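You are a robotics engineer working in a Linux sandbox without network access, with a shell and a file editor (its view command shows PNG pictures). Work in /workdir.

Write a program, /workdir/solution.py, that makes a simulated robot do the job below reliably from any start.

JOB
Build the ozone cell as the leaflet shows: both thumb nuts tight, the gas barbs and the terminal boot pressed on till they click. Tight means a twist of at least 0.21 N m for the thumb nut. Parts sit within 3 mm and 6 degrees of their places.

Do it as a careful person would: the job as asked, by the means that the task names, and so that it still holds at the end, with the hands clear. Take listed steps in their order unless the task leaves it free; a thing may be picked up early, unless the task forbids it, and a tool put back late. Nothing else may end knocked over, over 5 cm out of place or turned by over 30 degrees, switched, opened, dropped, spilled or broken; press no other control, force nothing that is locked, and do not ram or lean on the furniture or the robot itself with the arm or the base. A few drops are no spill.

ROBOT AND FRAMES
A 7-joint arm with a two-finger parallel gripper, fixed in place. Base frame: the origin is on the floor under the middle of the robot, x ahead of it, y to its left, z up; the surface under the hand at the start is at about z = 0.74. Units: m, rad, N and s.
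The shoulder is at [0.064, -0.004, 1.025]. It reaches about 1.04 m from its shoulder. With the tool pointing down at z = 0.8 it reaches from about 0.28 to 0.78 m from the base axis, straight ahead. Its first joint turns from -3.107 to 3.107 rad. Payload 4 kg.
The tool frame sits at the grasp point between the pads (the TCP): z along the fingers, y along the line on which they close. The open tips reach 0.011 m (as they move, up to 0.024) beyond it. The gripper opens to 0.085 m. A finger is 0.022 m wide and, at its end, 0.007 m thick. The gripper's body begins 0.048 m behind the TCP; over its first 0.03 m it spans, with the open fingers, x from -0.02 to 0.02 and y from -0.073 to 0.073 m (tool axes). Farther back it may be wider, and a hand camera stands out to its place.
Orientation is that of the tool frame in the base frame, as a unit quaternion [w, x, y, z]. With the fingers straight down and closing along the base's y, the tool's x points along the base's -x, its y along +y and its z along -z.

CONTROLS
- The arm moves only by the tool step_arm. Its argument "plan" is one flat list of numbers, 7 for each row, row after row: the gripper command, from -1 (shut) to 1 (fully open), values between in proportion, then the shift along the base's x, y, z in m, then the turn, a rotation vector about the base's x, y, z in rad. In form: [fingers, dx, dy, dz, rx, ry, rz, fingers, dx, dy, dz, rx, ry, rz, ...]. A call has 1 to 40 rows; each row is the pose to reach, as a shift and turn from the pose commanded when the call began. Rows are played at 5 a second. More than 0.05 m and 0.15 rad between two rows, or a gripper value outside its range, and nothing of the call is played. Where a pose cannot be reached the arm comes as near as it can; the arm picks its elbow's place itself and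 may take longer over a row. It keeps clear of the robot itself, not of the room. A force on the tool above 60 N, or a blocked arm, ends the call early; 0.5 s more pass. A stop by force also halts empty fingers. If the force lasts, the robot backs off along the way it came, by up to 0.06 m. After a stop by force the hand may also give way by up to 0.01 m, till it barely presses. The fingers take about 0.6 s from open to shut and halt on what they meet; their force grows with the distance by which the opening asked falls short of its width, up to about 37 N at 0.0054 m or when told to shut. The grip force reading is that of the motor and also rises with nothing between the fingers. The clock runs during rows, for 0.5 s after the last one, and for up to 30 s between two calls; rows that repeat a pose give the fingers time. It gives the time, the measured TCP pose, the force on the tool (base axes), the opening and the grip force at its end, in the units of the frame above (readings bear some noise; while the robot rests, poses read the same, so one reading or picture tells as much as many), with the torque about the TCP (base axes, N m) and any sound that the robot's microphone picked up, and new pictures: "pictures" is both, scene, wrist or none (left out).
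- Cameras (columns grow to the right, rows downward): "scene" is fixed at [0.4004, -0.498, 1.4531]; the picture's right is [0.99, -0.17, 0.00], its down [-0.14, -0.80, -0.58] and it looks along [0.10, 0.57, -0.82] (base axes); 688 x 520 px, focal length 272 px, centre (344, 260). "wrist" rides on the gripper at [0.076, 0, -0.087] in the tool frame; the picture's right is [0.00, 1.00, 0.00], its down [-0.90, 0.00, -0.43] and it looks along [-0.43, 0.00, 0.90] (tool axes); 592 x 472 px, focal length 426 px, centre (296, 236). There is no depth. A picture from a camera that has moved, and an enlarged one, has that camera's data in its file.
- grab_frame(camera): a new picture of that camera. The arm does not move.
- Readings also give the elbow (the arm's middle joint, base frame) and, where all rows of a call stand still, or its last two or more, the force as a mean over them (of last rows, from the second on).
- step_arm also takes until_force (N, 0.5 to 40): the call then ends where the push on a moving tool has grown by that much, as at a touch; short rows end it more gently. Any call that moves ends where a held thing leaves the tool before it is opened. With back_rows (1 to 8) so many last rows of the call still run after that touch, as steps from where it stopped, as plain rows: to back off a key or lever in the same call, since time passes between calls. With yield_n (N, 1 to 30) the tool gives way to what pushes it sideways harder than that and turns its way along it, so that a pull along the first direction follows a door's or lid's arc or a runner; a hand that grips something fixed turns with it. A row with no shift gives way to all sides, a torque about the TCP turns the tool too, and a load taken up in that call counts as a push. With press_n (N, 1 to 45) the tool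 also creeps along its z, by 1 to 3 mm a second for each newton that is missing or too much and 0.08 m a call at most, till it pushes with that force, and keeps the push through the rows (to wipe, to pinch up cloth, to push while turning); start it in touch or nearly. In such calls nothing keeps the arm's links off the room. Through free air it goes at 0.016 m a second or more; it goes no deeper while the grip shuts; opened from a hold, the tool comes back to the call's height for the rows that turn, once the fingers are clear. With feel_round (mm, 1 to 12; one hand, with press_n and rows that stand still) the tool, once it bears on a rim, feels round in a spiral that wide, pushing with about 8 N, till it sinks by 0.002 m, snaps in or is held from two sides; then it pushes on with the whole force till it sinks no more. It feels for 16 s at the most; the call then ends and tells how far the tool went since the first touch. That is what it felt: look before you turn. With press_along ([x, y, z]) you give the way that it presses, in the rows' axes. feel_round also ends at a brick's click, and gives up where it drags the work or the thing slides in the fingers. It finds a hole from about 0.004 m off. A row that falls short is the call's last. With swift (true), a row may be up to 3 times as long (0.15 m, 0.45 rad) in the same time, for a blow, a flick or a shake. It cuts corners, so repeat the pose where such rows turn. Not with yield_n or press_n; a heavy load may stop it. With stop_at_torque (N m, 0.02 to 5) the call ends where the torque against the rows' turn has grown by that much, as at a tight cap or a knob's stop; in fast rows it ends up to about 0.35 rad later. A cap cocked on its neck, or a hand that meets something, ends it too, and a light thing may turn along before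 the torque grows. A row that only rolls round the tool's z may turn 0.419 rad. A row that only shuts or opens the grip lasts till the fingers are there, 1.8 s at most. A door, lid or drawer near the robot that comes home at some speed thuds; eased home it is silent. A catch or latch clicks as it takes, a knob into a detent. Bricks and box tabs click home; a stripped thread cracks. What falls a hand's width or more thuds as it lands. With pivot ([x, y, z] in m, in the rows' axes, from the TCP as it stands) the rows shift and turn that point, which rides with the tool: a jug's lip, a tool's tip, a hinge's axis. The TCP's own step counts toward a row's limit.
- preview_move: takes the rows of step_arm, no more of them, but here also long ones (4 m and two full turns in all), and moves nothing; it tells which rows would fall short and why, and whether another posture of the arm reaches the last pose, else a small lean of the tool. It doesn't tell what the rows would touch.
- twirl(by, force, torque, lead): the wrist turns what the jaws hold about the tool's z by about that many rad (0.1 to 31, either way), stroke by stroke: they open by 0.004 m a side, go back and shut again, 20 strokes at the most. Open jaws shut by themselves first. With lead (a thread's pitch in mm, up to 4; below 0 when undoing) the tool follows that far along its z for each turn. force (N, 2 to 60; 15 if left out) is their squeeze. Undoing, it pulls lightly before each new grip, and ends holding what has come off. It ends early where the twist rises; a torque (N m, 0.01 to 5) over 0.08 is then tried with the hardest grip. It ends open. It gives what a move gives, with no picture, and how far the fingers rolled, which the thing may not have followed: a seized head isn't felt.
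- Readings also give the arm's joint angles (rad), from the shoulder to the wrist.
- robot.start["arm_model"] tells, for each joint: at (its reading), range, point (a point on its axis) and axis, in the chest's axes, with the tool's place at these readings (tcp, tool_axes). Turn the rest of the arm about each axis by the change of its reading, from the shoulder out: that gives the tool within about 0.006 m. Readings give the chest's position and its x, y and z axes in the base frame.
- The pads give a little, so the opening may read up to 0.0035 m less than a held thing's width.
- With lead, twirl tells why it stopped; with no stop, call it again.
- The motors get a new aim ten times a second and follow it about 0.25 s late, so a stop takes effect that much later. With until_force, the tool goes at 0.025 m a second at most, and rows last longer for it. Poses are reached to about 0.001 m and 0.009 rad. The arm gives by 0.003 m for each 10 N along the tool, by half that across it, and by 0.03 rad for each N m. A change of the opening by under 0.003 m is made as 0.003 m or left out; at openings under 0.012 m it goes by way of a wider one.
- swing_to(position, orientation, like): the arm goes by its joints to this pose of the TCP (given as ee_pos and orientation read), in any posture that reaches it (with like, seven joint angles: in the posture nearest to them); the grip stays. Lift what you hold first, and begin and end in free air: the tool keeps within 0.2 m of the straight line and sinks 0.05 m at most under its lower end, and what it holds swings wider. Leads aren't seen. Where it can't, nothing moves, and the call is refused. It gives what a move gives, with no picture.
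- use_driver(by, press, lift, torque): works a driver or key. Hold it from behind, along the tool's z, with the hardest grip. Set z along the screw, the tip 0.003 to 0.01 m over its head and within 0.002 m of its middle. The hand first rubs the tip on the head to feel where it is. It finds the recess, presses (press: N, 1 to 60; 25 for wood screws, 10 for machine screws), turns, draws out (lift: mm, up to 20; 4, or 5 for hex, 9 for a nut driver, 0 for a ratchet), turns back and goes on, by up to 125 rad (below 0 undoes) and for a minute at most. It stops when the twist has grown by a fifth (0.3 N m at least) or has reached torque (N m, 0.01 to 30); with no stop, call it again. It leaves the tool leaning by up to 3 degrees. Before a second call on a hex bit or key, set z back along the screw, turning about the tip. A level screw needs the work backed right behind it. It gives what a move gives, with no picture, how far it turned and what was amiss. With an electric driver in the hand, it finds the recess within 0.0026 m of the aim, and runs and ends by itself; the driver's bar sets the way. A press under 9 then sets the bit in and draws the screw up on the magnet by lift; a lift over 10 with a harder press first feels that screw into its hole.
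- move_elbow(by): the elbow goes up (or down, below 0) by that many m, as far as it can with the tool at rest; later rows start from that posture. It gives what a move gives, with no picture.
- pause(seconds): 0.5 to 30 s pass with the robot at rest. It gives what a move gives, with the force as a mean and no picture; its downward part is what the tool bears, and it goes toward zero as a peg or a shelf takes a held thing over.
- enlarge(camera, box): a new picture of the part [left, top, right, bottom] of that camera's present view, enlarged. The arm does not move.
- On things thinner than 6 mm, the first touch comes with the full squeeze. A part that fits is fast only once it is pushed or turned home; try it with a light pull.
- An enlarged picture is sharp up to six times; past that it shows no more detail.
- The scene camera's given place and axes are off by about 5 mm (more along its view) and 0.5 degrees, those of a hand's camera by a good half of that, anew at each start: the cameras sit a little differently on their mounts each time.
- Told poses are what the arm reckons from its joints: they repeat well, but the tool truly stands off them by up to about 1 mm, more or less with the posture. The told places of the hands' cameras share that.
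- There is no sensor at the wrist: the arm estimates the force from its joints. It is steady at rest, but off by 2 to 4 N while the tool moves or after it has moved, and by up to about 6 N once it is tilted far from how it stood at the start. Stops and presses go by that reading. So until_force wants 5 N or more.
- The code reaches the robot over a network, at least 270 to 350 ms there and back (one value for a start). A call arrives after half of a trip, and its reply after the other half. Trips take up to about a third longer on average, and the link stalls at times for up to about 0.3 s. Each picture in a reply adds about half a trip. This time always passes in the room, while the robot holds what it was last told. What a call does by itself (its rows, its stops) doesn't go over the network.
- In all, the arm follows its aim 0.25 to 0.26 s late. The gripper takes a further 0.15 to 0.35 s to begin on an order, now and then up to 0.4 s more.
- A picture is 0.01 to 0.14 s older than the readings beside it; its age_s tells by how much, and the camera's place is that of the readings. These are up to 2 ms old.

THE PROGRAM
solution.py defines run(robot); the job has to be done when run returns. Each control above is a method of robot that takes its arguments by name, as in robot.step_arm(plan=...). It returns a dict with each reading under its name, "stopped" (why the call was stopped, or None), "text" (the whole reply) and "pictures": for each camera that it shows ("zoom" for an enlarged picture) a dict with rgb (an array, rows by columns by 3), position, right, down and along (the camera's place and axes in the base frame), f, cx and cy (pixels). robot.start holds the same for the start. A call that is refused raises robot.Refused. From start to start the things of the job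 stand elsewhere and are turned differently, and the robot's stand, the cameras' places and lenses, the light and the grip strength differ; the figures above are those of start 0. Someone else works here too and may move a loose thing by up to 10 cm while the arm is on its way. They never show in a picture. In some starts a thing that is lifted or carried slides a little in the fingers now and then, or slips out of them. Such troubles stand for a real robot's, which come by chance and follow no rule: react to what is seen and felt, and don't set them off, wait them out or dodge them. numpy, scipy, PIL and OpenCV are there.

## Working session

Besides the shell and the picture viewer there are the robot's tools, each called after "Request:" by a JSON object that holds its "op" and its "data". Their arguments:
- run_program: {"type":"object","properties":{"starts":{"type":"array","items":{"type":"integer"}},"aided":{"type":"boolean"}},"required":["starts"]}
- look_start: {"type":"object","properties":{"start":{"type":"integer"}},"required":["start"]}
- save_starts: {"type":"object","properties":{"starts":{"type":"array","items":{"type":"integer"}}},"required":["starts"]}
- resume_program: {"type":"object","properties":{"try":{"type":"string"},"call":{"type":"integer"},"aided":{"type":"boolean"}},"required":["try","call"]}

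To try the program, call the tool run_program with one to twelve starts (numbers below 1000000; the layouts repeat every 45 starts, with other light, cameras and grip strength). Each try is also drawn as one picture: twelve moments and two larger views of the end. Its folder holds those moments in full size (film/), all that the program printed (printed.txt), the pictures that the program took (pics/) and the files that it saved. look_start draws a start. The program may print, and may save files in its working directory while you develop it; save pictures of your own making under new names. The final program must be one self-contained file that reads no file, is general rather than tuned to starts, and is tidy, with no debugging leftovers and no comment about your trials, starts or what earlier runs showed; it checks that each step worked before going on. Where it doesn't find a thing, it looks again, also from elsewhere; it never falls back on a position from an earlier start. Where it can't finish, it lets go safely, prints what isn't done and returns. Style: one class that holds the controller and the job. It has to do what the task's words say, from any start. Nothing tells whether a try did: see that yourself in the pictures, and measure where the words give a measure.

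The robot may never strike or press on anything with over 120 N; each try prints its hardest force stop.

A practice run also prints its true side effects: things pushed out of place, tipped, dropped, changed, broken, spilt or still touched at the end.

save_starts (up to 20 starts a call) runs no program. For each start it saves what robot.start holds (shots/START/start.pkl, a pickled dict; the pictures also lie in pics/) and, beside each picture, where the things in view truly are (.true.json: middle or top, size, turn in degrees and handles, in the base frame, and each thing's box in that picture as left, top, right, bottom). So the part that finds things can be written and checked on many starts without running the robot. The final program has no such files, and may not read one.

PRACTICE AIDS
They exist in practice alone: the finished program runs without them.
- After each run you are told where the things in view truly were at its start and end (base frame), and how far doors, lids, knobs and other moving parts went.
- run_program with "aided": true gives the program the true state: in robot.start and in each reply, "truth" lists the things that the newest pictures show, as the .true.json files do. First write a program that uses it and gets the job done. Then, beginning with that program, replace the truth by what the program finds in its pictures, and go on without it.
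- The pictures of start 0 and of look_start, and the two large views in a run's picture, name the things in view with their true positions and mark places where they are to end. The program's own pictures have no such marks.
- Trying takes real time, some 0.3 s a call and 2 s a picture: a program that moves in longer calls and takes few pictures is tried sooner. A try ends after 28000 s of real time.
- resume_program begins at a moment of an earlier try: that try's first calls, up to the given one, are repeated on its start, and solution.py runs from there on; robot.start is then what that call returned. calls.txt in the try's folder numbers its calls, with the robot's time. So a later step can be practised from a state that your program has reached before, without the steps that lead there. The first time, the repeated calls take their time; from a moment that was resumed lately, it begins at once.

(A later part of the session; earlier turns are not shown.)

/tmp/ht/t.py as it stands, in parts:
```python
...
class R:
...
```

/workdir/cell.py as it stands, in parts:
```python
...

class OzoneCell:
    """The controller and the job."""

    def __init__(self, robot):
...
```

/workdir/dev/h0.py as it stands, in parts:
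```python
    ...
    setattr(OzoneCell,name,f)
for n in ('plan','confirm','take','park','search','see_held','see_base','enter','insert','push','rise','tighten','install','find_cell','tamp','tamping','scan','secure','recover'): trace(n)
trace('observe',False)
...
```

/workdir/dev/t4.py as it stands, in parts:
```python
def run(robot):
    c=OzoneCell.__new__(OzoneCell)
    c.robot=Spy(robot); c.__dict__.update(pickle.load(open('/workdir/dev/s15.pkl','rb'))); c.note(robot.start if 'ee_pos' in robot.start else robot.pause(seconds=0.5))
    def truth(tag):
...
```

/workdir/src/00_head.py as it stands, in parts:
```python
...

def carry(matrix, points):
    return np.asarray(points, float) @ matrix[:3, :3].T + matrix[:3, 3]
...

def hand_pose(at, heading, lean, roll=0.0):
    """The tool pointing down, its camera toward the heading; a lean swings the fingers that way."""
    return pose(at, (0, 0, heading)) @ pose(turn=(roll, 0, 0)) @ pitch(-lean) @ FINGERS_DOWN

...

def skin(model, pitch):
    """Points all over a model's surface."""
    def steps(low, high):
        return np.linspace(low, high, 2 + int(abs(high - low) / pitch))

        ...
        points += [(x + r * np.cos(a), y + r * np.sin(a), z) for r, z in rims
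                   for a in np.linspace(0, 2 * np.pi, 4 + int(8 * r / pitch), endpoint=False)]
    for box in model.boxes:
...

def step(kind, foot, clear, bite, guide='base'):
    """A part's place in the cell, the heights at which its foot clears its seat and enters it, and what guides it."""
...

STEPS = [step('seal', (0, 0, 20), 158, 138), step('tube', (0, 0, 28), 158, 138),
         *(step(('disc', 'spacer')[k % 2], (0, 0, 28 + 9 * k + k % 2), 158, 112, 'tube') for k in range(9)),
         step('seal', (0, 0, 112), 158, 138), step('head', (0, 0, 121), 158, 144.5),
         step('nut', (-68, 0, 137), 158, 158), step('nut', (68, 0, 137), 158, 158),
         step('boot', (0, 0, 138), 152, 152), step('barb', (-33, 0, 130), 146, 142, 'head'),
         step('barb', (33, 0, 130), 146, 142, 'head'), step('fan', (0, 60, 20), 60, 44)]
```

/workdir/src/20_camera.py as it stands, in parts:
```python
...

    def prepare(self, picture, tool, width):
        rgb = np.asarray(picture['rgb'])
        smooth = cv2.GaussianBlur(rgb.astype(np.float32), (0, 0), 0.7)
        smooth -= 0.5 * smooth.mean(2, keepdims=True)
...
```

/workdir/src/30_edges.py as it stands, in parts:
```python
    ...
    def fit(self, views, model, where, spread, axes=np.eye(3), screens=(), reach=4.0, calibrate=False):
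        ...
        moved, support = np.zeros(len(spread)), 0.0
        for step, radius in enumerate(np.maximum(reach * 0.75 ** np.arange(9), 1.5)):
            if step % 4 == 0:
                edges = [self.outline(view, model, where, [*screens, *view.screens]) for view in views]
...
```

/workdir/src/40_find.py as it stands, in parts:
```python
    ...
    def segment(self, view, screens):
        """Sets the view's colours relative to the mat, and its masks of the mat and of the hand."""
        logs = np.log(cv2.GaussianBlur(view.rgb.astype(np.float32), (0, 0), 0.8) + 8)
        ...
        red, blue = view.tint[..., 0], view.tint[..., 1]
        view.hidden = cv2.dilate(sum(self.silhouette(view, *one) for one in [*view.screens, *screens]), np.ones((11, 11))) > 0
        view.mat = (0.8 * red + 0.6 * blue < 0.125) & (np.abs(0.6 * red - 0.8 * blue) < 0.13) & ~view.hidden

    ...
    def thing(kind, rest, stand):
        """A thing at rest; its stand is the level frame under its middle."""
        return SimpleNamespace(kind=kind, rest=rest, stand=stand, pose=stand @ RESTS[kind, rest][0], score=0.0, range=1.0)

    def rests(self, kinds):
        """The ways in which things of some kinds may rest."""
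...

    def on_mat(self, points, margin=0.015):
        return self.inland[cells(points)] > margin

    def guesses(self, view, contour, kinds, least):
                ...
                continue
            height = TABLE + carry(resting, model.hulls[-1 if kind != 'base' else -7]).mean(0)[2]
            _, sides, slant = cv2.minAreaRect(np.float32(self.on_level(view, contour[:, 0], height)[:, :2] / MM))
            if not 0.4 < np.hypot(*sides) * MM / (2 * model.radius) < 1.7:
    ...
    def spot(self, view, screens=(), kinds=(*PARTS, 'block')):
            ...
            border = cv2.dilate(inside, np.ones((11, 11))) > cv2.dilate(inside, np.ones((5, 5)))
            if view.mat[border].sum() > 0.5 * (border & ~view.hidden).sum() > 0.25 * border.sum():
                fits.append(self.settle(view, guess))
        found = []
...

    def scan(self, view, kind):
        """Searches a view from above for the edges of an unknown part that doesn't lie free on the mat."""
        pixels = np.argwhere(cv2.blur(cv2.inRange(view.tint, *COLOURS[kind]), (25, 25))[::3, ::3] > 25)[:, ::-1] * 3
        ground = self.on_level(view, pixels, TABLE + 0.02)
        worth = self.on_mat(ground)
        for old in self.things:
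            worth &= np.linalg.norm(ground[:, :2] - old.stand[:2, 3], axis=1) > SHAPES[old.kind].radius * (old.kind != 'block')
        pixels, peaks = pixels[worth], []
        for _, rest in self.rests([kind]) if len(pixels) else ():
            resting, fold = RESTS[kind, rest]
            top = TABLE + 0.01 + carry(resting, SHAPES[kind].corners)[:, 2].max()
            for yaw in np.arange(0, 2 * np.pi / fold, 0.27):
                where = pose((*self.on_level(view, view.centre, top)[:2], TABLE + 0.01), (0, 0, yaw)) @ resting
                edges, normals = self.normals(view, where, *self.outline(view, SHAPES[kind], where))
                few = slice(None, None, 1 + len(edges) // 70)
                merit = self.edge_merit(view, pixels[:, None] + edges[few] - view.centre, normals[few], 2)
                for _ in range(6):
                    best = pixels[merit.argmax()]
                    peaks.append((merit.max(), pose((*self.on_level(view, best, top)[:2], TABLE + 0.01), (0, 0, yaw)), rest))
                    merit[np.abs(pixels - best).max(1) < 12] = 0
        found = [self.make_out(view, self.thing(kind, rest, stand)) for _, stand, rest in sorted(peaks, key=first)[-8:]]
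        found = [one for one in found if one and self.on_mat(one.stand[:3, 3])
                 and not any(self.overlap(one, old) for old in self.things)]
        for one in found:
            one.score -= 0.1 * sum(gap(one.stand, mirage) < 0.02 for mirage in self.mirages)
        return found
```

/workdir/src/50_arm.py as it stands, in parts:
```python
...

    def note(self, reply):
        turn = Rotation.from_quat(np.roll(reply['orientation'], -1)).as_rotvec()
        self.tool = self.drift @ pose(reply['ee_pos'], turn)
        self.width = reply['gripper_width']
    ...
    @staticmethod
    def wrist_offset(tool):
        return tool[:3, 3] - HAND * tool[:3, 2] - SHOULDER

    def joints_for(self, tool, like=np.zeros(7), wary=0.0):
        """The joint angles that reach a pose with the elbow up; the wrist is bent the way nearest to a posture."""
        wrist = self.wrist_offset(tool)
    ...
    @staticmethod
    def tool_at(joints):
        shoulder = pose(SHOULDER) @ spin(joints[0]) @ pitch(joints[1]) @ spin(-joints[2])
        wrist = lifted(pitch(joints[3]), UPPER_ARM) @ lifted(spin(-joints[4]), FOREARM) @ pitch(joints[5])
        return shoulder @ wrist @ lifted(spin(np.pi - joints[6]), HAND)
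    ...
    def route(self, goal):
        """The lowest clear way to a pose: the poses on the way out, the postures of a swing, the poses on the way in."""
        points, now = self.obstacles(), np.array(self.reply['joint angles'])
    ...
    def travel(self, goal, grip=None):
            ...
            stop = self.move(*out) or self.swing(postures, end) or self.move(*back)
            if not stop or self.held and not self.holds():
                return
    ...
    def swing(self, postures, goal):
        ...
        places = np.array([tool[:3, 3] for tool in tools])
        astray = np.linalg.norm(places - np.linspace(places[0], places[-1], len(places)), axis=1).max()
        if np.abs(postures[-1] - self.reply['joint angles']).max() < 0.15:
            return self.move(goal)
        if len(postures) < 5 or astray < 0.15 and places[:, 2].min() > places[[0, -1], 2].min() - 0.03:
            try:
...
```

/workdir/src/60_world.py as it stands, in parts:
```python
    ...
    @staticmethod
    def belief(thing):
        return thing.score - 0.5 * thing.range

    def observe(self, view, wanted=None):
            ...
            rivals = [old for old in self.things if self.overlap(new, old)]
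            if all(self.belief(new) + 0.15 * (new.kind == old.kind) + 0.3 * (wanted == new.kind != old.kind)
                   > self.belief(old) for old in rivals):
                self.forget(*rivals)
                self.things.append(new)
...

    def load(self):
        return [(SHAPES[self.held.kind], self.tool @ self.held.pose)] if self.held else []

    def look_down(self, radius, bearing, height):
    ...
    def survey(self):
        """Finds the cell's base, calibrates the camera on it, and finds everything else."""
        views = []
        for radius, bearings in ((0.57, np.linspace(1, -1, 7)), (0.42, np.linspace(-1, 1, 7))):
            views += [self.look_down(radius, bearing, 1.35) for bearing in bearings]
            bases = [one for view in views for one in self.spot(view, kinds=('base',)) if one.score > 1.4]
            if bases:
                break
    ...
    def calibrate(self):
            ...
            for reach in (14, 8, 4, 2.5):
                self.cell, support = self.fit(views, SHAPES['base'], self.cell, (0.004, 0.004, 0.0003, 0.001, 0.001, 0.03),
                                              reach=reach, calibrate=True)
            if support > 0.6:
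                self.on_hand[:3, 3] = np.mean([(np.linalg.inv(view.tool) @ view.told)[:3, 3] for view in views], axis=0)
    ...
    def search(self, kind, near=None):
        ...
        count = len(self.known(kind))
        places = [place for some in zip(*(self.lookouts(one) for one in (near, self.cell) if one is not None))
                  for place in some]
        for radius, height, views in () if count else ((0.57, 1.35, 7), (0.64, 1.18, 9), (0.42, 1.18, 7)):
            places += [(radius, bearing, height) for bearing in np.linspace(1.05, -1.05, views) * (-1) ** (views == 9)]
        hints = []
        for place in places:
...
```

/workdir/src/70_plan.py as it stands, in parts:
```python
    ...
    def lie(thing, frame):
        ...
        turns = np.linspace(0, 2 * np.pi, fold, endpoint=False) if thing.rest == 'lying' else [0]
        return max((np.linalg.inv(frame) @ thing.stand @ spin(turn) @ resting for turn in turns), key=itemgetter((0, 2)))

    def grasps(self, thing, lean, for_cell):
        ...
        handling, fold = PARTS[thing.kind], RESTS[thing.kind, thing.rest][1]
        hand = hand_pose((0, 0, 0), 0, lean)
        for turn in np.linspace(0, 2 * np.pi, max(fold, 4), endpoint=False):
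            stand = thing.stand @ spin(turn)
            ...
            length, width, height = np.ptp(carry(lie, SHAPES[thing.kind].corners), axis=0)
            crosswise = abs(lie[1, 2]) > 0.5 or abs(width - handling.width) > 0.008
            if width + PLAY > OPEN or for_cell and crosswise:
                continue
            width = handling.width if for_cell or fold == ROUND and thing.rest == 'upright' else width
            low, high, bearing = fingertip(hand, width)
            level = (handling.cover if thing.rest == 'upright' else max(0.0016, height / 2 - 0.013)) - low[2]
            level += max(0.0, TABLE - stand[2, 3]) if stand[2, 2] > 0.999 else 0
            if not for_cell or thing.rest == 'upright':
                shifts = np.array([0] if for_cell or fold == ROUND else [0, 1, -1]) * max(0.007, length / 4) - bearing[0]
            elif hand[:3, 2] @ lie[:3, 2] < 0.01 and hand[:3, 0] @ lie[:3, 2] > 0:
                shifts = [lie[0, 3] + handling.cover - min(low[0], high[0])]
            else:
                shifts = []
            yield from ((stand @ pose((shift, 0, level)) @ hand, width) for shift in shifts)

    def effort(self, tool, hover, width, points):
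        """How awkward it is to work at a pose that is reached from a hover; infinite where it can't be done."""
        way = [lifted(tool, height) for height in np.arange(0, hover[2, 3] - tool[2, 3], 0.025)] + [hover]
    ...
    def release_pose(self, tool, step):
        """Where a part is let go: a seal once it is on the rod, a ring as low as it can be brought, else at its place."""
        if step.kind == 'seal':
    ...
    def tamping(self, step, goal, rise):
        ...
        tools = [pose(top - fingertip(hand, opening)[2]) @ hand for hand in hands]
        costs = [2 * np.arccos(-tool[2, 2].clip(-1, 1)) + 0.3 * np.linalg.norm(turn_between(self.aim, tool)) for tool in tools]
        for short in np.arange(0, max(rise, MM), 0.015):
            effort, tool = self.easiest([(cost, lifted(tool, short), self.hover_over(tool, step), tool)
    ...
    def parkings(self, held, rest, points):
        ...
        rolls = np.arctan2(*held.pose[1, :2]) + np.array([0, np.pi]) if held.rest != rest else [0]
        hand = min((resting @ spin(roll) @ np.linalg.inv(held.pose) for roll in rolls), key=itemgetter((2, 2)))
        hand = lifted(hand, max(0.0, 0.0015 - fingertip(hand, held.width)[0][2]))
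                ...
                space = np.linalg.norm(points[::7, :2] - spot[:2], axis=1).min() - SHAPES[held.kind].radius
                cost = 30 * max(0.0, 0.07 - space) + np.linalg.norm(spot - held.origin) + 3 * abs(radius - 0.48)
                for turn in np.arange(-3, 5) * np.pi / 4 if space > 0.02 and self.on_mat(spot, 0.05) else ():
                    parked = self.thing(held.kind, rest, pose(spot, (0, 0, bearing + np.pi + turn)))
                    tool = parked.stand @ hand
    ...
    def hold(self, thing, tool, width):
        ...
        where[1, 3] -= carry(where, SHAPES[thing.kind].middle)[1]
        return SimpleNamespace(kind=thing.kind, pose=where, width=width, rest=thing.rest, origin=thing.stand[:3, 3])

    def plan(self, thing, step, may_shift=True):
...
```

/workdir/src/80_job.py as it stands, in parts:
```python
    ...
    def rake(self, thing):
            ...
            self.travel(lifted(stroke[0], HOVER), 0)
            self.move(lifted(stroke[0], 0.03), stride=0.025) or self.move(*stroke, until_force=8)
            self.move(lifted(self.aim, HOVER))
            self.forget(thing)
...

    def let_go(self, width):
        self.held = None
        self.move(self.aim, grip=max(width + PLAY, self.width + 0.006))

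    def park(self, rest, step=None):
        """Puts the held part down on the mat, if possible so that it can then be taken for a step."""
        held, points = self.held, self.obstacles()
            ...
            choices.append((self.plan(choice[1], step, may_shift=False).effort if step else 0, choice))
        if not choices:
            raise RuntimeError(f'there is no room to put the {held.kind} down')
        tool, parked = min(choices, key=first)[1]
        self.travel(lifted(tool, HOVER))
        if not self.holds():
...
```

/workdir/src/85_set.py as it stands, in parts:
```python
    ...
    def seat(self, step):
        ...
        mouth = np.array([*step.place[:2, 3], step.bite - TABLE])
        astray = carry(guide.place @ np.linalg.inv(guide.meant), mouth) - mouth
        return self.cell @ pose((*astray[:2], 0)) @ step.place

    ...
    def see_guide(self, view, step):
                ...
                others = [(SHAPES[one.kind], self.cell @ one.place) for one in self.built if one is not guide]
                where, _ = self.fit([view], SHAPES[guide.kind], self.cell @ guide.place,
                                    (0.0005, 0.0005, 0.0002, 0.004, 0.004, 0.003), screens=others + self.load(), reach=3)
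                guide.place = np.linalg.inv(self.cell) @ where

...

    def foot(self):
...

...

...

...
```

```bash
cd /workdir; python3 - <<'E'
import sys; sys.path.insert(0,'/workdir/dev')
from ed import *
sub('40_find.py',"""        view.hidden = cv2.dilate(sum(self.silhouette(view, *one) for one in [*view.screens, *screens]), np.ones((11, 11))) > 0
""","""        covered = sum(self.silhouette(view, *one) for one in [*view.screens, *screens])
        view.hidden = cv2.dilate(covered, np.ones((11, 11))) > 0
""")
sub('40_find.py','''"""Sets the view's colours relative to the mat, and its masks of the mat and of the hand."""''','''"""Sets the view's colours relative to the mat, and its masks of the mat and of what known things hide."""''')
sub('40_find.py',"""        return SimpleNamespace(kind=kind, rest=rest, stand=stand, pose=stand @ RESTS[kind, rest][0], score=0.0, range=1.0)
""","""        return SimpleNamespace(kind=kind, rest=rest, stand=stand, pose=stand @ RESTS[kind, rest][0],
                               score=0.0, range=1.0)
""")
sub('40_find.py','''"""A thing at rest; its stand is the level frame under its middle."""''','''"""A thing at rest: its stand is the frame under its middle, its range how far off it was seen from."""''')
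sub('40_find.py',"""            height = TABLE + carry(resting, model.hulls[-1 if kind != 'base' else -7]).mean(0)[2]
""","""            bulk = model.hulls[len(model.cones) if len(model.boxes) else -1]
            height = TABLE + carry(resting, bulk).mean(0)[2]
""")
sub('40_find.py',"""            if view.mat[border].sum() > 0.5 * (border & ~view.hidden).sum() > 0.25 * border.sum():
""","""            in_view = np.sum(border & ~view.hidden)
            if in_view > 0.5 * border.sum() and view.mat[border].sum() > 0.5 * in_view:
""")
between('40_find.py',"    def scan(self","        found = [one for one in found if one and",'''    def scan(self, view, kind):
        """Searches a view from above for the edges of an unknown part that doesn't lie free on the mat."""
        def stand(pixel, top, yaw):
            return pose((*self.on_level(view, pixel, top)[:2], TABLE + 0.01), (0, 0, yaw))

        coloured = cv2.blur(cv2.inRange(view.tint, *COLOURS[kind]), (25, 25)) > 25
        pixels = np.argwhere(coloured[::3, ::3])[:, ::-1] * 3
        ground = self.on_level(view, pixels, TABLE + 0.02)
        unknown = self.on_mat(ground)
        for old in self.things:
            if old.kind in PARTS:
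                unknown &= np.linalg.norm(ground[:, :2] - old.stand[:2, 3], axis=1) > SHAPES[old.kind].radius
        pixels, peaks = pixels[unknown], []
        if not len(pixels):
            return []
        for _, rest in self.rests([kind]):
            resting, fold = RESTS[kind, rest]
            top = TABLE + 0.01 + carry(resting, SHAPES[kind].corners)[:, 2].max()
            for yaw in np.arange(0, 2 * np.pi / fold, 0.27):
                where = stand(view.centre, top, yaw) @ resting
                edges, normals = self.normals(view, where, *self.outline(view, SHAPES[kind], where))
                few = slice(None, None, 1 + len(edges) // 70)
                merit = self.edge_merit(view, pixels[:, None] + edges[few] - view.centre, normals[few], 2)
                for _ in range(6):
                    best = pixels[merit.argmax()]
                    peaks.append((merit.max(), self.thing(kind, rest, stand(best, top, yaw))))
                    merit[np.abs(pixels - best).max(1) < 12] = 0
        found = [self.make_out(view, guess) for _, guess in sorted(peaks, key=first)[-8:]]
''')
sub('50_arm.py','''"""The lowest clear way to a pose: the poses on the way out, the postures of a swing, the poses on the way in."""''','''"""The lowest clear way to a pose: the poses on the way out, the postures of a swing, those on the way in."""''')
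sub('50_arm.py','''those on the way in."""''','''the poses back in."""''')
sub('60_world.py',"""                self.cell, support = self.fit(views, SHAPES['base'], self.cell, (0.004, 0.004, 0.0003, 0.001, 0.001, 0.03),
                                              reach=reach, calibrate=True)
""","""                self.cell, support = self.fit(views, SHAPES['base'], self.cell, spread, reach=reach, calibrate=True)
""")
sub('60_world.py',"""        views = []
        for height in (0.98, 1.01):
            bearing = polar(self.cell[:3, 3])[1]
            for heading in np.array([-2.36, -0.79, 0.79, 2.36]) * (-1 if views else 1):
""","""        views, spread = [], (0.004, 0.004, 0.0003, 0.001, 0.001, 0.03)
        for height, way in ((0.98, 1), (1.01, -1)):
            bearing = polar(self.cell[:3, 3])[1]
            for heading in way * np.array([-2.36, -0.79, 0.79, 2.36]):
""")
sub('60_world.py',"""            if all(self.belief(new) + 0.15 * (new.kind == old.kind) + 0.3 * (wanted == new.kind != old.kind)
                   > self.belief(old) for old in rivals):
""","""            favour = 0.3 if new.kind == wanted else 0
            if all(self.belief(new) + (0.15 if new.kind == old.kind else favour) > self.belief(old) for old in rivals):
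""")
sub('60_world.py',"""        places = [place for some in zip(*(self.lookouts(one) for one in (near, self.cell) if one is not None))
                  for place in some]
        for radius, height, views in () if count else ((0.57, 1.35, 7), (0.64, 1.18, 9), (0.42, 1.18, 7)):
            places += [(radius, bearing, height) for bearing in np.linspace(1.05, -1.05, views) * (-1) ** (views == 9)]
""","""        centres = [self.cell] if near is None else [near, self.cell]
        places = [place for some in zip(*map(self.lookouts, centres)) for place in some]
        if not count:
            for radius, height, start, views in ((0.57, 1.35, 1.05, 7), (0.64, 1.18, -1.05, 9), (0.42, 1.18, 1.05, 7)):
                places += [(radius, bearing, height) for bearing in np.linspace(start, -start, views)]
""")
sub('70_plan.py',"""        return max((np.linalg.inv(frame) @ thing.stand @ spin(turn) @ resting for turn in turns), key=itemgetter((0, 2)))
""","""        poses = [np.linalg.inv(frame) @ thing.stand @ spin(turn) @ resting for turn in turns]
        return max(poses, key=lambda where: where[0, 2])
""")
between('70_plan.py',"            crosswise = abs(lie","            yield from ((stand","""            crosswise = abs(lie[1, 2]) > 0.5 or abs(width - handling.width) > 0.008
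            if width + PLAY > OPEN or (for_cell and crosswise):
                continue
            if for_cell or (fold == ROUND and upright):
                width = handling.width
            low, high, bearing = fingertip(hand, width)
            level = (handling.cover if upright else max(0.0016, height / 2 - 0.013)) - low[2]
            if stand[2, 2] > 0.999:
                level += max(0.0, TABLE - stand[2, 3])
            if not for_cell or upright:
                offsets = (0,) if for_cell or fold == ROUND else (0, 1, -1)
                shifts = [offset * max(0.007, length / 4) - bearing[0] for offset in offsets]
            elif hand[:3, 2] @ lie[:3, 2] < 0.01 and hand[:3, 0] @ lie[:3, 2] > 0:
                shifts = [lie[0, 3] + handling.cover - min(low[0], high[0])]
            else:
                shifts = []
""")
sub('70_plan.py',"        hand = hand_pose((0, 0, 0), 0, lean)\n","        hand, upright = hand_pose((0, 0, 0), 0, lean), thing.rest == 'upright'\n")
sub('70_plan.py','''"""Where a part is let go: a seal once it is on the rod, a ring as low as it can be brought, else at its place."""''','''"""Where a part is let go: a seal once it is on the rod, a ring as low as there is room, else at its place."""''')
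sub('70_plan.py',"""        costs = [2 * np.arccos(-tool[2, 2].clip(-1, 1)) + 0.3 * np.linalg.norm(turn_between(self.aim, tool)) for tool in tools]
""","""        costs = [2 * np.arccos(-tool[2, 2].clip(-1, 1)) + 0.3 * angle_between(self.aim, tool) for tool in tools]
""")
sub('00_head.py',"def hand_pose(","""def angle_between(start, end):
    return float(np.linalg.norm(turn_between(start, end)))


def hand_pose(""")
import re,glob
for f in glob.glob('/workdir/src/[1-9]*.py'):
    s=open(f).read()
    t=re.sub(r'np\.linalg\.norm\(turn_between\(((?:[^()]|\([^()]*\))*)\)\)',r'angle_between(\1)',s)
    open(f,'w').write(t)
sub('00_head.py','''def hand_pose(at, heading, lean, roll=0.0):''','''def hand_pose(at, heading, lean):''')
sub('00_head.py','''@ pose(turn=(roll, 0, 0)) @ pitch''','''@ pitch''')
sub('70_plan.py',"key=itemgetter((2, 2)))","key=lambda tool: tool[2, 2])")
sub('70_plan.py',"""        return SimpleNamespace(kind=thing.kind, pose=where, width=width, rest=thing.rest, origin=thing.stand[:3, 3])
""","""        return SimpleNamespace(kind=thing.kind, pose=where, width=width, rest=thing.rest, origin=(tool, thing))
""")
sub('70_plan.py',"""                cost = 30 * max(0.0, 0.07 - space) + np.linalg.norm(spot - held.origin) + 3 * abs(radius - 0.48)
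                for turn in np.arange(-3, 5) * np.pi / 4 if space > 0.02 and self.on_mat(spot, 0.05) else ():
""","""                if space < 0.02 or not self.on_mat(spot, 0.05):
                    continue
                cost = 30 * max(0.0, 0.07 - space) + gap(pose(spot), held.origin[1].stand) + 3 * abs(radius - 0.48)
                for turn in np.arange(-3, 5) * np.pi / 4:
""")
sub('80_job.py',"""        if not choices:
            raise RuntimeError(f'there is no room to put the {held.kind} down')
        tool, parked = min(choices, key=first)[1]
""","""        tool, parked = min(choices, key=first)[1] if choices else held.origin
""")
sub('80_job.py','''"""Puts the held part down on the mat, if possible so that it can then be taken for a step."""''','''"""Puts the held part down on the mat: so that it can then be taken for a step, or else back where it was."""''')
sub('80_job.py',"""        if not self.holds():
            return self.recover()
        self.move(lifted(tool, 0.012), stride=0.025) or self.move(tool, until_force=6)
""","""        if not self.holds():
            self.recover()
            return
        if not self.move(lifted(tool, 0.012), stride=0.025):
            self.move(tool, until_force=6)
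""")
sub('80_job.py',"""            self.move(lifted(stroke[0], 0.03), stride=0.025) or self.move(*stroke, until_force=8)
""","""            if not self.move(lifted(stroke[0], 0.03), stride=0.025):
                self.move(*stroke, until_force=8)
""")
sub('85_set.py',"""                where, _ = self.fit([view], SHAPES[guide.kind], self.cell @ guide.place,
                                    (0.0005, 0.0005, 0.0002, 0.004, 0.004, 0.003), screens=others + self.load(), reach=3)
""","""                spread = (0.0005, 0.0005, 0.0002, 0.004, 0.004, 0.003)
                where, _ = self.fit([view], SHAPES[guide.kind], self.cell @ guide.place, spread,
                                    screens=others + self.load(), reach=3)
""")
sub('85_set.py',"""        self.park(self.held.rest, step) if self.holds() else self.recover()
""","""        if self.holds():
            self.park(self.held.rest, step)
        else:
            self.recover()
""")
sub('85_set.py',"""            fits = [self.fit([view], SHAPES[step.kind], lifted(goal, height), (0.0008, 0.0008, 0.002, 0.01, 0.01, 0.004),
                             screens=screens, reach=3) for height in np.arange(0, step.clear - step.height, 0.004)]
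""","""            fits = [self.fit([view], SHAPES[step.kind], lifted(goal, height), spread, screens=screens, reach=3)
                    for height in np.arange(0, step.clear - step.height, 0.004)]
""")
sub('85_set.py',"""        hover = self.hover_over(tool, step)
        self.move(lifted(self.aim, hover[2, 3] - self.aim[2, 3]), grip=""","""        hover, spread = self.hover_over(tool, step), (0.0008, 0.0008, 0.002, 0.01, 0.01, 0.004)
        self.move(lifted(self.aim, hover[2, 3] - self.aim[2, 3]), grip=""")
sub('85_set.py',"""            if height is not None and height < 0.0028 or end and step is STEPS[0]:""","""            if (height is not None and height < 0.0028) or (end > 0 and step is STEPS[0]):""")
sub('50_arm.py',"if not stop or self.held and not self.holds():","if not stop or (self.held and not self.holds()):")
sub('50_arm.py',"if len(postures) < 5 or astray < 0.15 and places[:, 2].min() > places[[0, -1], 2].min() - 0.03:","if len(postures) < 5 or (astray < 0.15 and places[:, 2].min() > places[[0, -1], 2].min() - 0.03):")
E
grep -n "hand_pose(.*roll" src/*.py dev/*.py | head -3; ./build.sh; awk 'length>120{print FILENAME":"FNR": "length}' src/*.py; grep -n "lifted(self.aim, [a-z.]*\[2, 3\] - self.aim\[2, 3\])\|lifted(t[a-z]*, [a-z.]*\[2, 3\].* - tool\[2, 3\])" src/*.py
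```

```text
src/85_set.py:77:                self.move(lifted(self.aim, hover[2, 3] - self.aim[2, 3]))
src/85_set.py:93:        self.move(lifted(tool, self.aim[2, 3] - tool[2, 3]), lifted(tool, step.clear + 0.006 - goal[2, 3]), stride=0.02)
src/85_set.py:100:                self.move(lifted(tried, self.tool[2, 3] + 0.003 - tool[2, 3]))
src/85_set.py:116:        self.move(lifted(self.aim, self.tool[2, 3] - self.aim[2, 3]))
src/85_set.py:129:        self.move(lifted(self.aim, hover[2, 3] - self.aim[2, 3]), grip=PARTS[step.kind].width + PLAY)
src/85_set.py:148:        self.move(lifted(tool, hover[2, 3] - tool[2, 3]))
src/85_set.py:156:        self.move(lifted(self.aim, hover[2, 3] - self.aim[2, 3]))
```

```bash
cd /workdir; python3 - <<'E'
import sys; sys.path.insert(0,'/workdir/dev')
from ed import *
sub('00_head.py',"def carry(matrix","""def level_with(matrix, other):
    return lifted(matrix, other[2, 3] - matrix[2, 3])


def carry(matrix""")
sub('85_set.py',"lifted(self.aim, hover[2, 3] - self.aim[2, 3])","level_with(self.aim, hover)",9)
sub('85_set.py',"lifted(tool, self.aim[2, 3] - tool[2, 3])","level_with(tool, self.aim)")
sub('85_set.py',"lifted(tried, self.tool[2, 3] + 0.003 - tool[2, 3])","lifted(level_with(tried, self.tool), 0.003)")
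sub('85_set.py',"lifted(self.aim, self.tool[2, 3] - self.aim[2, 3])","level_with(self.aim, self.tool)")
sub('85_set.py',"lifted(tool, hover[2, 3] - tool[2, 3])","level_with(tool, hover)")
sub('00_head.py','''def skin(model, pitch):
    """Points all over a model's surface."""
    def steps(low, high):
        return np.linspace(low, high, 2 + int(abs(high - low) / pitch))''','''def skin(model, spacing):
    """Points all over a model's surface."""
    def steps(low, high):
        return np.linspace(low, high, 2 + int(abs(high - low) / spacing))''')
sub('00_head.py',"int(8 * r / pitch)","int(8 * r / spacing)")
sub('30_edges.py',"""        for step, radius in enumerate(np.maximum(reach * 0.75 ** np.arange(9), 1.5)):
            if step % 4 == 0:""","""        for count, radius in enumerate(np.maximum(reach * 0.75 ** np.arange(9), 1.5)):
            if count % 4 == 0:""")
sub('00_head.py','''def step(kind, foot''','''def assembly_step(kind, foot''')
between('00_head.py',"STEPS = [step(","\n\nclass OzoneCell","""STEPS = [
    assembly_step('seal', (0, 0, 20), 158, 138),
    assembly_step('tube', (0, 0, 28), 158, 138),
    *(assembly_step(RINGS[k % 2], (0, 0, 28 + 9 * k + k % 2), 158, 112, 'tube') for k in range(9)),
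    assembly_step('seal', (0, 0, 112), 158, 138),
    assembly_step('head', (0, 0, 121), 158, 144.5),
    assembly_step('nut', (-68, 0, 137), 158, 158),
    assembly_step('nut', (68, 0, 137), 158, 158),
    assembly_step('boot', (0, 0, 138), 152, 152),
    assembly_step('barb', (-33, 0, 130), 146, 142, 'head'),
    assembly_step('barb', (33, 0, 130), 146, 142, 'head'),
    assembly_step('fan', (0, 60, 20), 60, 44),
]
""")
sub('50_arm.py',"""        astray = np.linalg.norm(places""","""        bulge = np.linalg.norm(places""")
sub('50_arm.py',"(astray < 0.15","(bulge < 0.15")
sub('85_set.py',"""        astray = carry(guide.place @ np.linalg.inv(guide.meant), mouth) - mouth
        return self.cell @ pose((*astray[:2], 0)) @ step.place""","""        offset = carry(guide.place @ np.linalg.inv(guide.meant), mouth) - mouth
        return self.cell @ pose((*offset[:2], 0)) @ step.place""")
sub('50_arm.py','''"""The joint angles that reach a pose with the elbow up; the wrist is bent the way nearest to a posture."""''','''"""The joint angles that reach a pose with the elbow up.

        The wrist is bent the way that is nearest to a posture, and if wary, the way that keeps off its limits."""''')
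sub('50_arm.py','''    def note(self, reply):
''','''    def note(self, reply):
        """Takes the readings from a reply of the robot."""
''')
sub('50_arm.py','''    def wrist_offset(tool):
''','''    def wrist_offset(tool):
        """Where the wrist is at a pose of the tool, seen from the shoulder."""
''')
sub('50_arm.py','''    def tool_at(joints):
''','''    def tool_at(joints):
        """The tool's pose at some joint angles."""
''')
sub('20_camera.py','''    def prepare(self, picture, tool, width):
''','''    def prepare(self, picture, tool, width):
        """A view: the picture, smoothed for finding edges, with its camera and the fingers that show in it."""
''')
sub('40_find.py','''    def on_mat(self, points, margin=0.015):
''','''    def on_mat(self, points, margin=0.015):
        """Whether points lie over the free mat, with a margin to its end."""
''')
sub('60_world.py','''    def belief(thing):
''','''    def belief(thing):
        """How far a sighting is to be trusted: the better it fits and the nearer it was seen, the more."""
''')
sub('60_world.py','''    def load(self):
''','''    def load(self):
        """The model of the held part with its pose, if there is one."""
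''')
sub('80_job.py','''    def let_go(self, width):
''','''    def let_go(self, width):
        """Opens the fingers just enough to clear a part."""
''')
sub('85_set.py','''    def foot(self):
''','''    def foot(self):
        """The height of the held part's foot."""
''')
sub('85_set.py','''    def work(self):
''','''    def work(self):
        """Builds the cell step by step, and tells how far it got."""
''')
E
./build.sh; awk 'length>120{print FILENAME":"FNR": "length}' src/*.py; export OMP_NUM_THREADS=1; (timeout 560 python3 dev/dry.py 2 4 5 8 12 15 17 101 102 103 > /tmp/d1.txt 2>&1 &  timeout 560 python3 dev/dry.py 1001 1002 1003 2001 2002 105 > /tmp/d2.txt 2>&1; wait); cat /tmp/d1.txt /tmp/d2.txt
```

```text
Traceback (most recent call last):
  File "/workdir/dev/dry.py", line 3, in <module>
    from off import *
  File "/workdir/dev/off.py", line 7, in <module>
    import cell as C
  File "/workdir/cell.py", line 271, in <module>
    STEPS = [step('seal', (0, 0, 20), 158, 138), step('tube', (0, 0, 28), 158, 138),
             ^^^^
NameError: name 'step' is not defined
Traceback (most recent call last):
  File "/workdir/dev/dry.py", line 3, in <module>
    from off import *
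  File "/workdir/dev/off.py", line 7, in <module>
    import cell as C
  File "/workdir/cell.py", line 271, in <module>
    STEPS = [step('seal', (0, 0, 20), 158, 138), step('tube', (0, 0, 28), 158, 138),
             ^^^^
NameError: name 'step' is not definedTraceback (most recent call last):
  File "<stdin>", line 25, in <module>
  File "/workdir/dev/ed.py", line 6, in between
    path='/workdir/src/'+path; s=open(path).read(); i=s.index(start); j=s.index(end,i+1) if end else len(s)
                                                                        ~~~~~~~^^^^^^^^^
ValueError: substring not found
```

```bash
cd /workdir; tail -c 300 src/00_head.py | cat -A | tail -4; head -3 src/10_init.py | cat -A; python3 - <<'E'
import sys; sys.path.insert(0,'/workdir/dev')
from ed import *
between('00_head.py',"STEPS = [step(",None,"""STEPS = [
    assembly_step('seal', (0, 0, 20), 158, 138),
    assembly_step('tube', (0, 0, 28), 158, 138),
    *(assembly_step(RINGS[k % 2], (0, 0, 28 + 9 * k + k % 2), 158, 112, 'tube') for k in range(9)),
    assembly_step('seal', (0, 0, 112), 158, 138),
    assembly_step('head', (0, 0, 121), 158, 144.5),
    assembly_step('nut', (-68, 0, 137), 158, 158),
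    assembly_step('nut', (68, 0, 137), 158, 158),
    assembly_step('boot', (0, 0, 138), 152, 152),
    assembly_step('barb', (-33, 0, 130), 146, 142, 'head'),
    assembly_step('barb', (33, 0, 130), 146, 142, 'head'),
    assembly_step('fan', (0, 60, 20), 60, 44),
]
""")
sub('50_arm.py',"""        astray = np.linalg.norm(places""","""        bulge = np.linalg.norm(places""")
sub('50_arm.py',"(astray < 0.15","(bulge < 0.15")
sub('85_set.py',"""        astray = carry(guide.place @ np.linalg.inv(guide.meant), mouth) - mouth
        return self.cell @ pose((*astray[:2], 0)) @ step.place""","""        offset = carry(guide.place @ np.linalg.inv(guide.meant), mouth) - mouth
        return self.cell @ pose((*offset[:2], 0)) @ step.place""")
sub('50_arm.py','''"""The joint angles that reach a pose with the elbow up; the wrist is bent the way nearest to a posture."""''','''"""The joint angles that reach a pose with the elbow up.

        The wrist is bent the way that is nearest to a posture, and if wary, the way that keeps off its limits."""''')
sub('50_arm.py','''    def note(self, reply):
''','''    def note(self, reply):
        """Takes the readings from a reply of the robot."""
''')
sub('50_arm.py','''    def wrist_offset(tool):
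''','''    def wrist_offset(tool):
        """Where the wrist is at a pose of the tool, seen from the shoulder."""
''')
sub('50_arm.py','''    def tool_at(joints):
''','''    def tool_at(joints):
        """The tool's pose at some joint angles."""
''')
sub('20_camera.py','''    def prepare(self, picture, tool, width):
''','''    def prepare(self, picture, tool, width):
        """A view: the picture, smoothed for finding edges, with its camera and the fingers that show in it."""
''')
sub('40_find.py','''    def on_mat(self, points, margin=0.015):
''','''    def on_mat(self, points, margin=0.015):
        """Whether points lie over the free mat, with a margin to its end."""
''')
sub('60_world.py','''    def belief(thing):
''','''    def belief(thing):
        """How far a sighting is to be trusted: the better it fits and the nearer it was seen, the more."""
''')
sub('60_world.py','''    def load(self):
''','''    def load(self):
        """The model of the held part with its pose, if there is one."""
''')
sub('80_job.py','''    def let_go(self, width):
''','''    def let_go(self, width):
        """Opens the fingers just enough to clear a part."""
''')
sub('85_set.py','''    def foot(self):
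''','''    def foot(self):
        """The height of the held part's foot."""
''')
sub('85_set.py','''    def work(self):
''','''    def work(self):
        """Builds the cell step by step, and tells how far it got."""
''')
E
./build.sh; grep -n -B4 '^class Ozone' solution.py; awk 'length>120{print FILENAME":"FNR": "length}' src/*.py; export OMP_NUM_THREADS=1; (timeout 560 python3 dev/dry.py 2 4 5 8 12 15 17 101 102 103 > /tmp/d1.txt 2>&1 &  timeout 560 python3 dev/dry.py 1001 1002 1003 2001 2002 105 > /tmp/d2.txt 2>&1; wait); cat /tmp/d1.txt /tmp/d2.txt
```

```text
'head', (0, 0, 121), 158, 144.5),$
         step('nut', (-68, 0, 137), 158, 158), step('nut', (68, 0, 137), 158, 158),$
         step('boot', (0, 0, 138), 152, 152), step('barb', (-33, 0, 130), 146, 142, 'head'),$
         step('barb', (33, 0, 130), 146, 142, 'head'), step('fan', (0, 60, 20), 60, 44)]$
$
$
class OzoneCell:$
282-    assembly_step('fan', (0, 60, 20), 60, 44),
283-]
284-
285-
286:class OzoneCell:
2 23s 352 se3/T49 tu10 di0 sp0 di0 sp0 di0 sp0 di0 sp0 di0 se0/T0 he0 nu0 nu0 bo10/T0 ba10/T0 ba10/T0 fa10
4 22s 355 se0/T49 tu49 di0 sp0 di0 sp0 di0 sp0 di0 sp0 di0 se0/T0 he0 nu10 nu0 bo30/T0 ba10/T0 ba10/T0 fa10
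5 23s 348 se0/T49 tu3 di0 sp0 di0 sp0 di20 sp10 di0 sp0 di57 se0/T0 he0 nu0 nu0 bo10/T0 ba10/T0 ba3/T0 fa10
8 30s 372 se20/T49 tu0 di0 sp0 di0 sp49 di10 sp0 di0 sp0 di0 se0/T0 he10 nu0 nu10 bo10/T0 baL10/30/T0 ba10/T0 fa20
12 32s 367 se0/T40 tu10 di0 sp0 di0 sp0 di0 sp0 di0 sp0 di0 se0/T0 he0 nu0 nu0 boL10/30/T0 ba10/T0 ba10/T0 fa10
15 27s 352 se0/T49 tu0 di0 sp0 di0 sp0 di0 sp0 di20 sp0 di0 se0/T0 he20 nu10 nu0 bo10/T0 ba10/T0 ba10/T0 fa10
17 32s 367 se0/T49 tu0 di0 sp0 di0 sp0 di0 sp0 di10 sp10 di0 se0/T0 he0 nu0 nu10 bo10/T0 baL0/L0/10/T0 ba10/T0 fa10
101 29s 357 se0/T49 tu10 di20 sp0 di0 sp0 di0 sp0 di0 sp0 di0 se0/T0 he20 nu0 nu0 bo0/T0 ba10/T0 ba10/T0 fa10
102 30s 355 se0/T49 tu0 di10 sp0 di20 sp0 di0 sp0 di0 sp0 di0 se0/T0 he0 nu10 nu10 bo10/T0 baL0/10/T0 ba10/T0 fa10
103 29s 371 se0/T49 tu10 di0 sp20 di0 sp0 di0 sp0 di20 sp10 di20 se0/T0 he0 nu0 nu0 bo10/T0 ba0/T0 baL0/10/T0 fa10
1001 36s 392 se0/T40 tuU0/10 !1row[ 0.4  0.7  0.   0.5  0.   2.1 -0. ]->[ 0.4  0.7  0.   0.5 -0.   2.1 -0. ] di0 sp0 di0 sp0 di10 sp0 di0 sp0 di0 se3/T0 he0 nu0 nu0 bo0/T0 baL40e9/10/T0 ba10/T0 faU10/10
1002 36s 384 se0/T49 tuU3/10 di0 sp0 di0 sp0 di0 sp0 di0 sp0 di0 se49e20/T0 !3move[ 20.  20. -11.  27.] he0 nu0 nu0 bo10/T0 ba10/T0 ba10/T0 faU10/10
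1003 33s 368 se0/T49 tuU0/0 di0 sp0 di0 sp10 di10 sp0 di0 sp0 di10 se0/T0 heFAIL(cannot get head[]) nu0 nu0 bo0/T0 ba20/T0 ba10/T0 faU10/10
2001 59s 509 seU30/0/T49 tuU0/10 di0 sp0 diL0e8/0 sp0 di0 sp0 diL0e8/U30/U30/0 sp0 di0 se0/T0 he0 nuL30/U30/U30/0 nu0 bo0/T0 baL30e8/3/T0 ba10/T0 faU10/10
2002 62s 516 se0/T49 tuU20/10 di10 sp0 di0 sp0 di0 spU30/0 diU30/U30/0 sp0 di0 seL0e9/U30/0/T0 he0 nuL30/L30/U30/U30/0 nu0 bo30/T0 ba10/T0 ba10/T0 faU10/10
105 36s 363 se0/T20+60 tu0 di0 sp0 di0 sp0 di0 sp0 di0 sp0 di0 se3/T0 he0 nu0 nu10 bo30/T0 baL57e30/10/T0 !3move[ 20.  20. -30.  27.] ba10/T0 fa10
```

```bash
cd /workdir; ./build.sh dev/h0.py dev/t2.py; sed -i "s/'secure','recover'): trace/'secure','recover','rake'): trace/" dev/h0.py; ./build.sh dev/h0.py dev/t2.py; cd /tmp/ht && OMP_NUM_THREADS=1 python3 t.py; OMP_NUM_THREADS=1 python3 t2.py; tail -3 log.txt | cut -c1-200; cd /workdir; rm -rf /tmp/src_v2e; cp -r src /tmp/src_v2e; cat > /tmp/v15.py <<'E'
import sys; sys.path.insert(0,'/workdir/dev')
from off import *
# the reworked scan/spot on stored looks
for run,call in (('028_start16',None),('028_start52',None)):
    L=looks(run,'scan')[:3]
    for kind,call in L:
        c,v=at_look(run,call); c.astray={kind}; c.mirages=[]; c.observe(v,kind); print(run,call,kind,[(f.rest,round(f.score,2),(f.stand[:3,3]*1000).round()) for f in c.scan(v,kind)][:3])
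E
OMP_NUM_THREADS=1 python3 /tmp/v15.py; OMP_NUM_THREADS=1 python3 dev/resurvey.py 028_start13 028_start14 028_start46
```

```text
The cell is not finished, as enough. Not done: seal, tube, disc, spacer, disc, spacer, disc, spacer, disc, spacer, disc, seal, head, nut, nut, boot, barb, barb, fan.
The hand could not withdraw, as enough.
cannot get tube[]
DROP tube f 0.3 at T[ 801.3 -221.8  864.2] cell T[ 620.1 -101.7  739.9]
TRUTH ceramic tube [1, 2, 3] tilt 90 [1, 2]
028_start16 52 seal [('lying', 1.27, array([629., 112., 760.])), ('upright', 1.55, array([627.,  96., 760.]))]
028_start52 220 disc [('lying', 1.34, array([590., 250., 740.]))]
028_start13 missing {} more {} dropped [] low []
028_start14 missing {} more {} dropped [] low [('barb', np.float64(1.48))]
028_start46 missing {} more {} dropped [] low [('barb', np.float64(1.47)), ('disc', np.float64(1.42)), ('barb', np.float64(1.26))]
```

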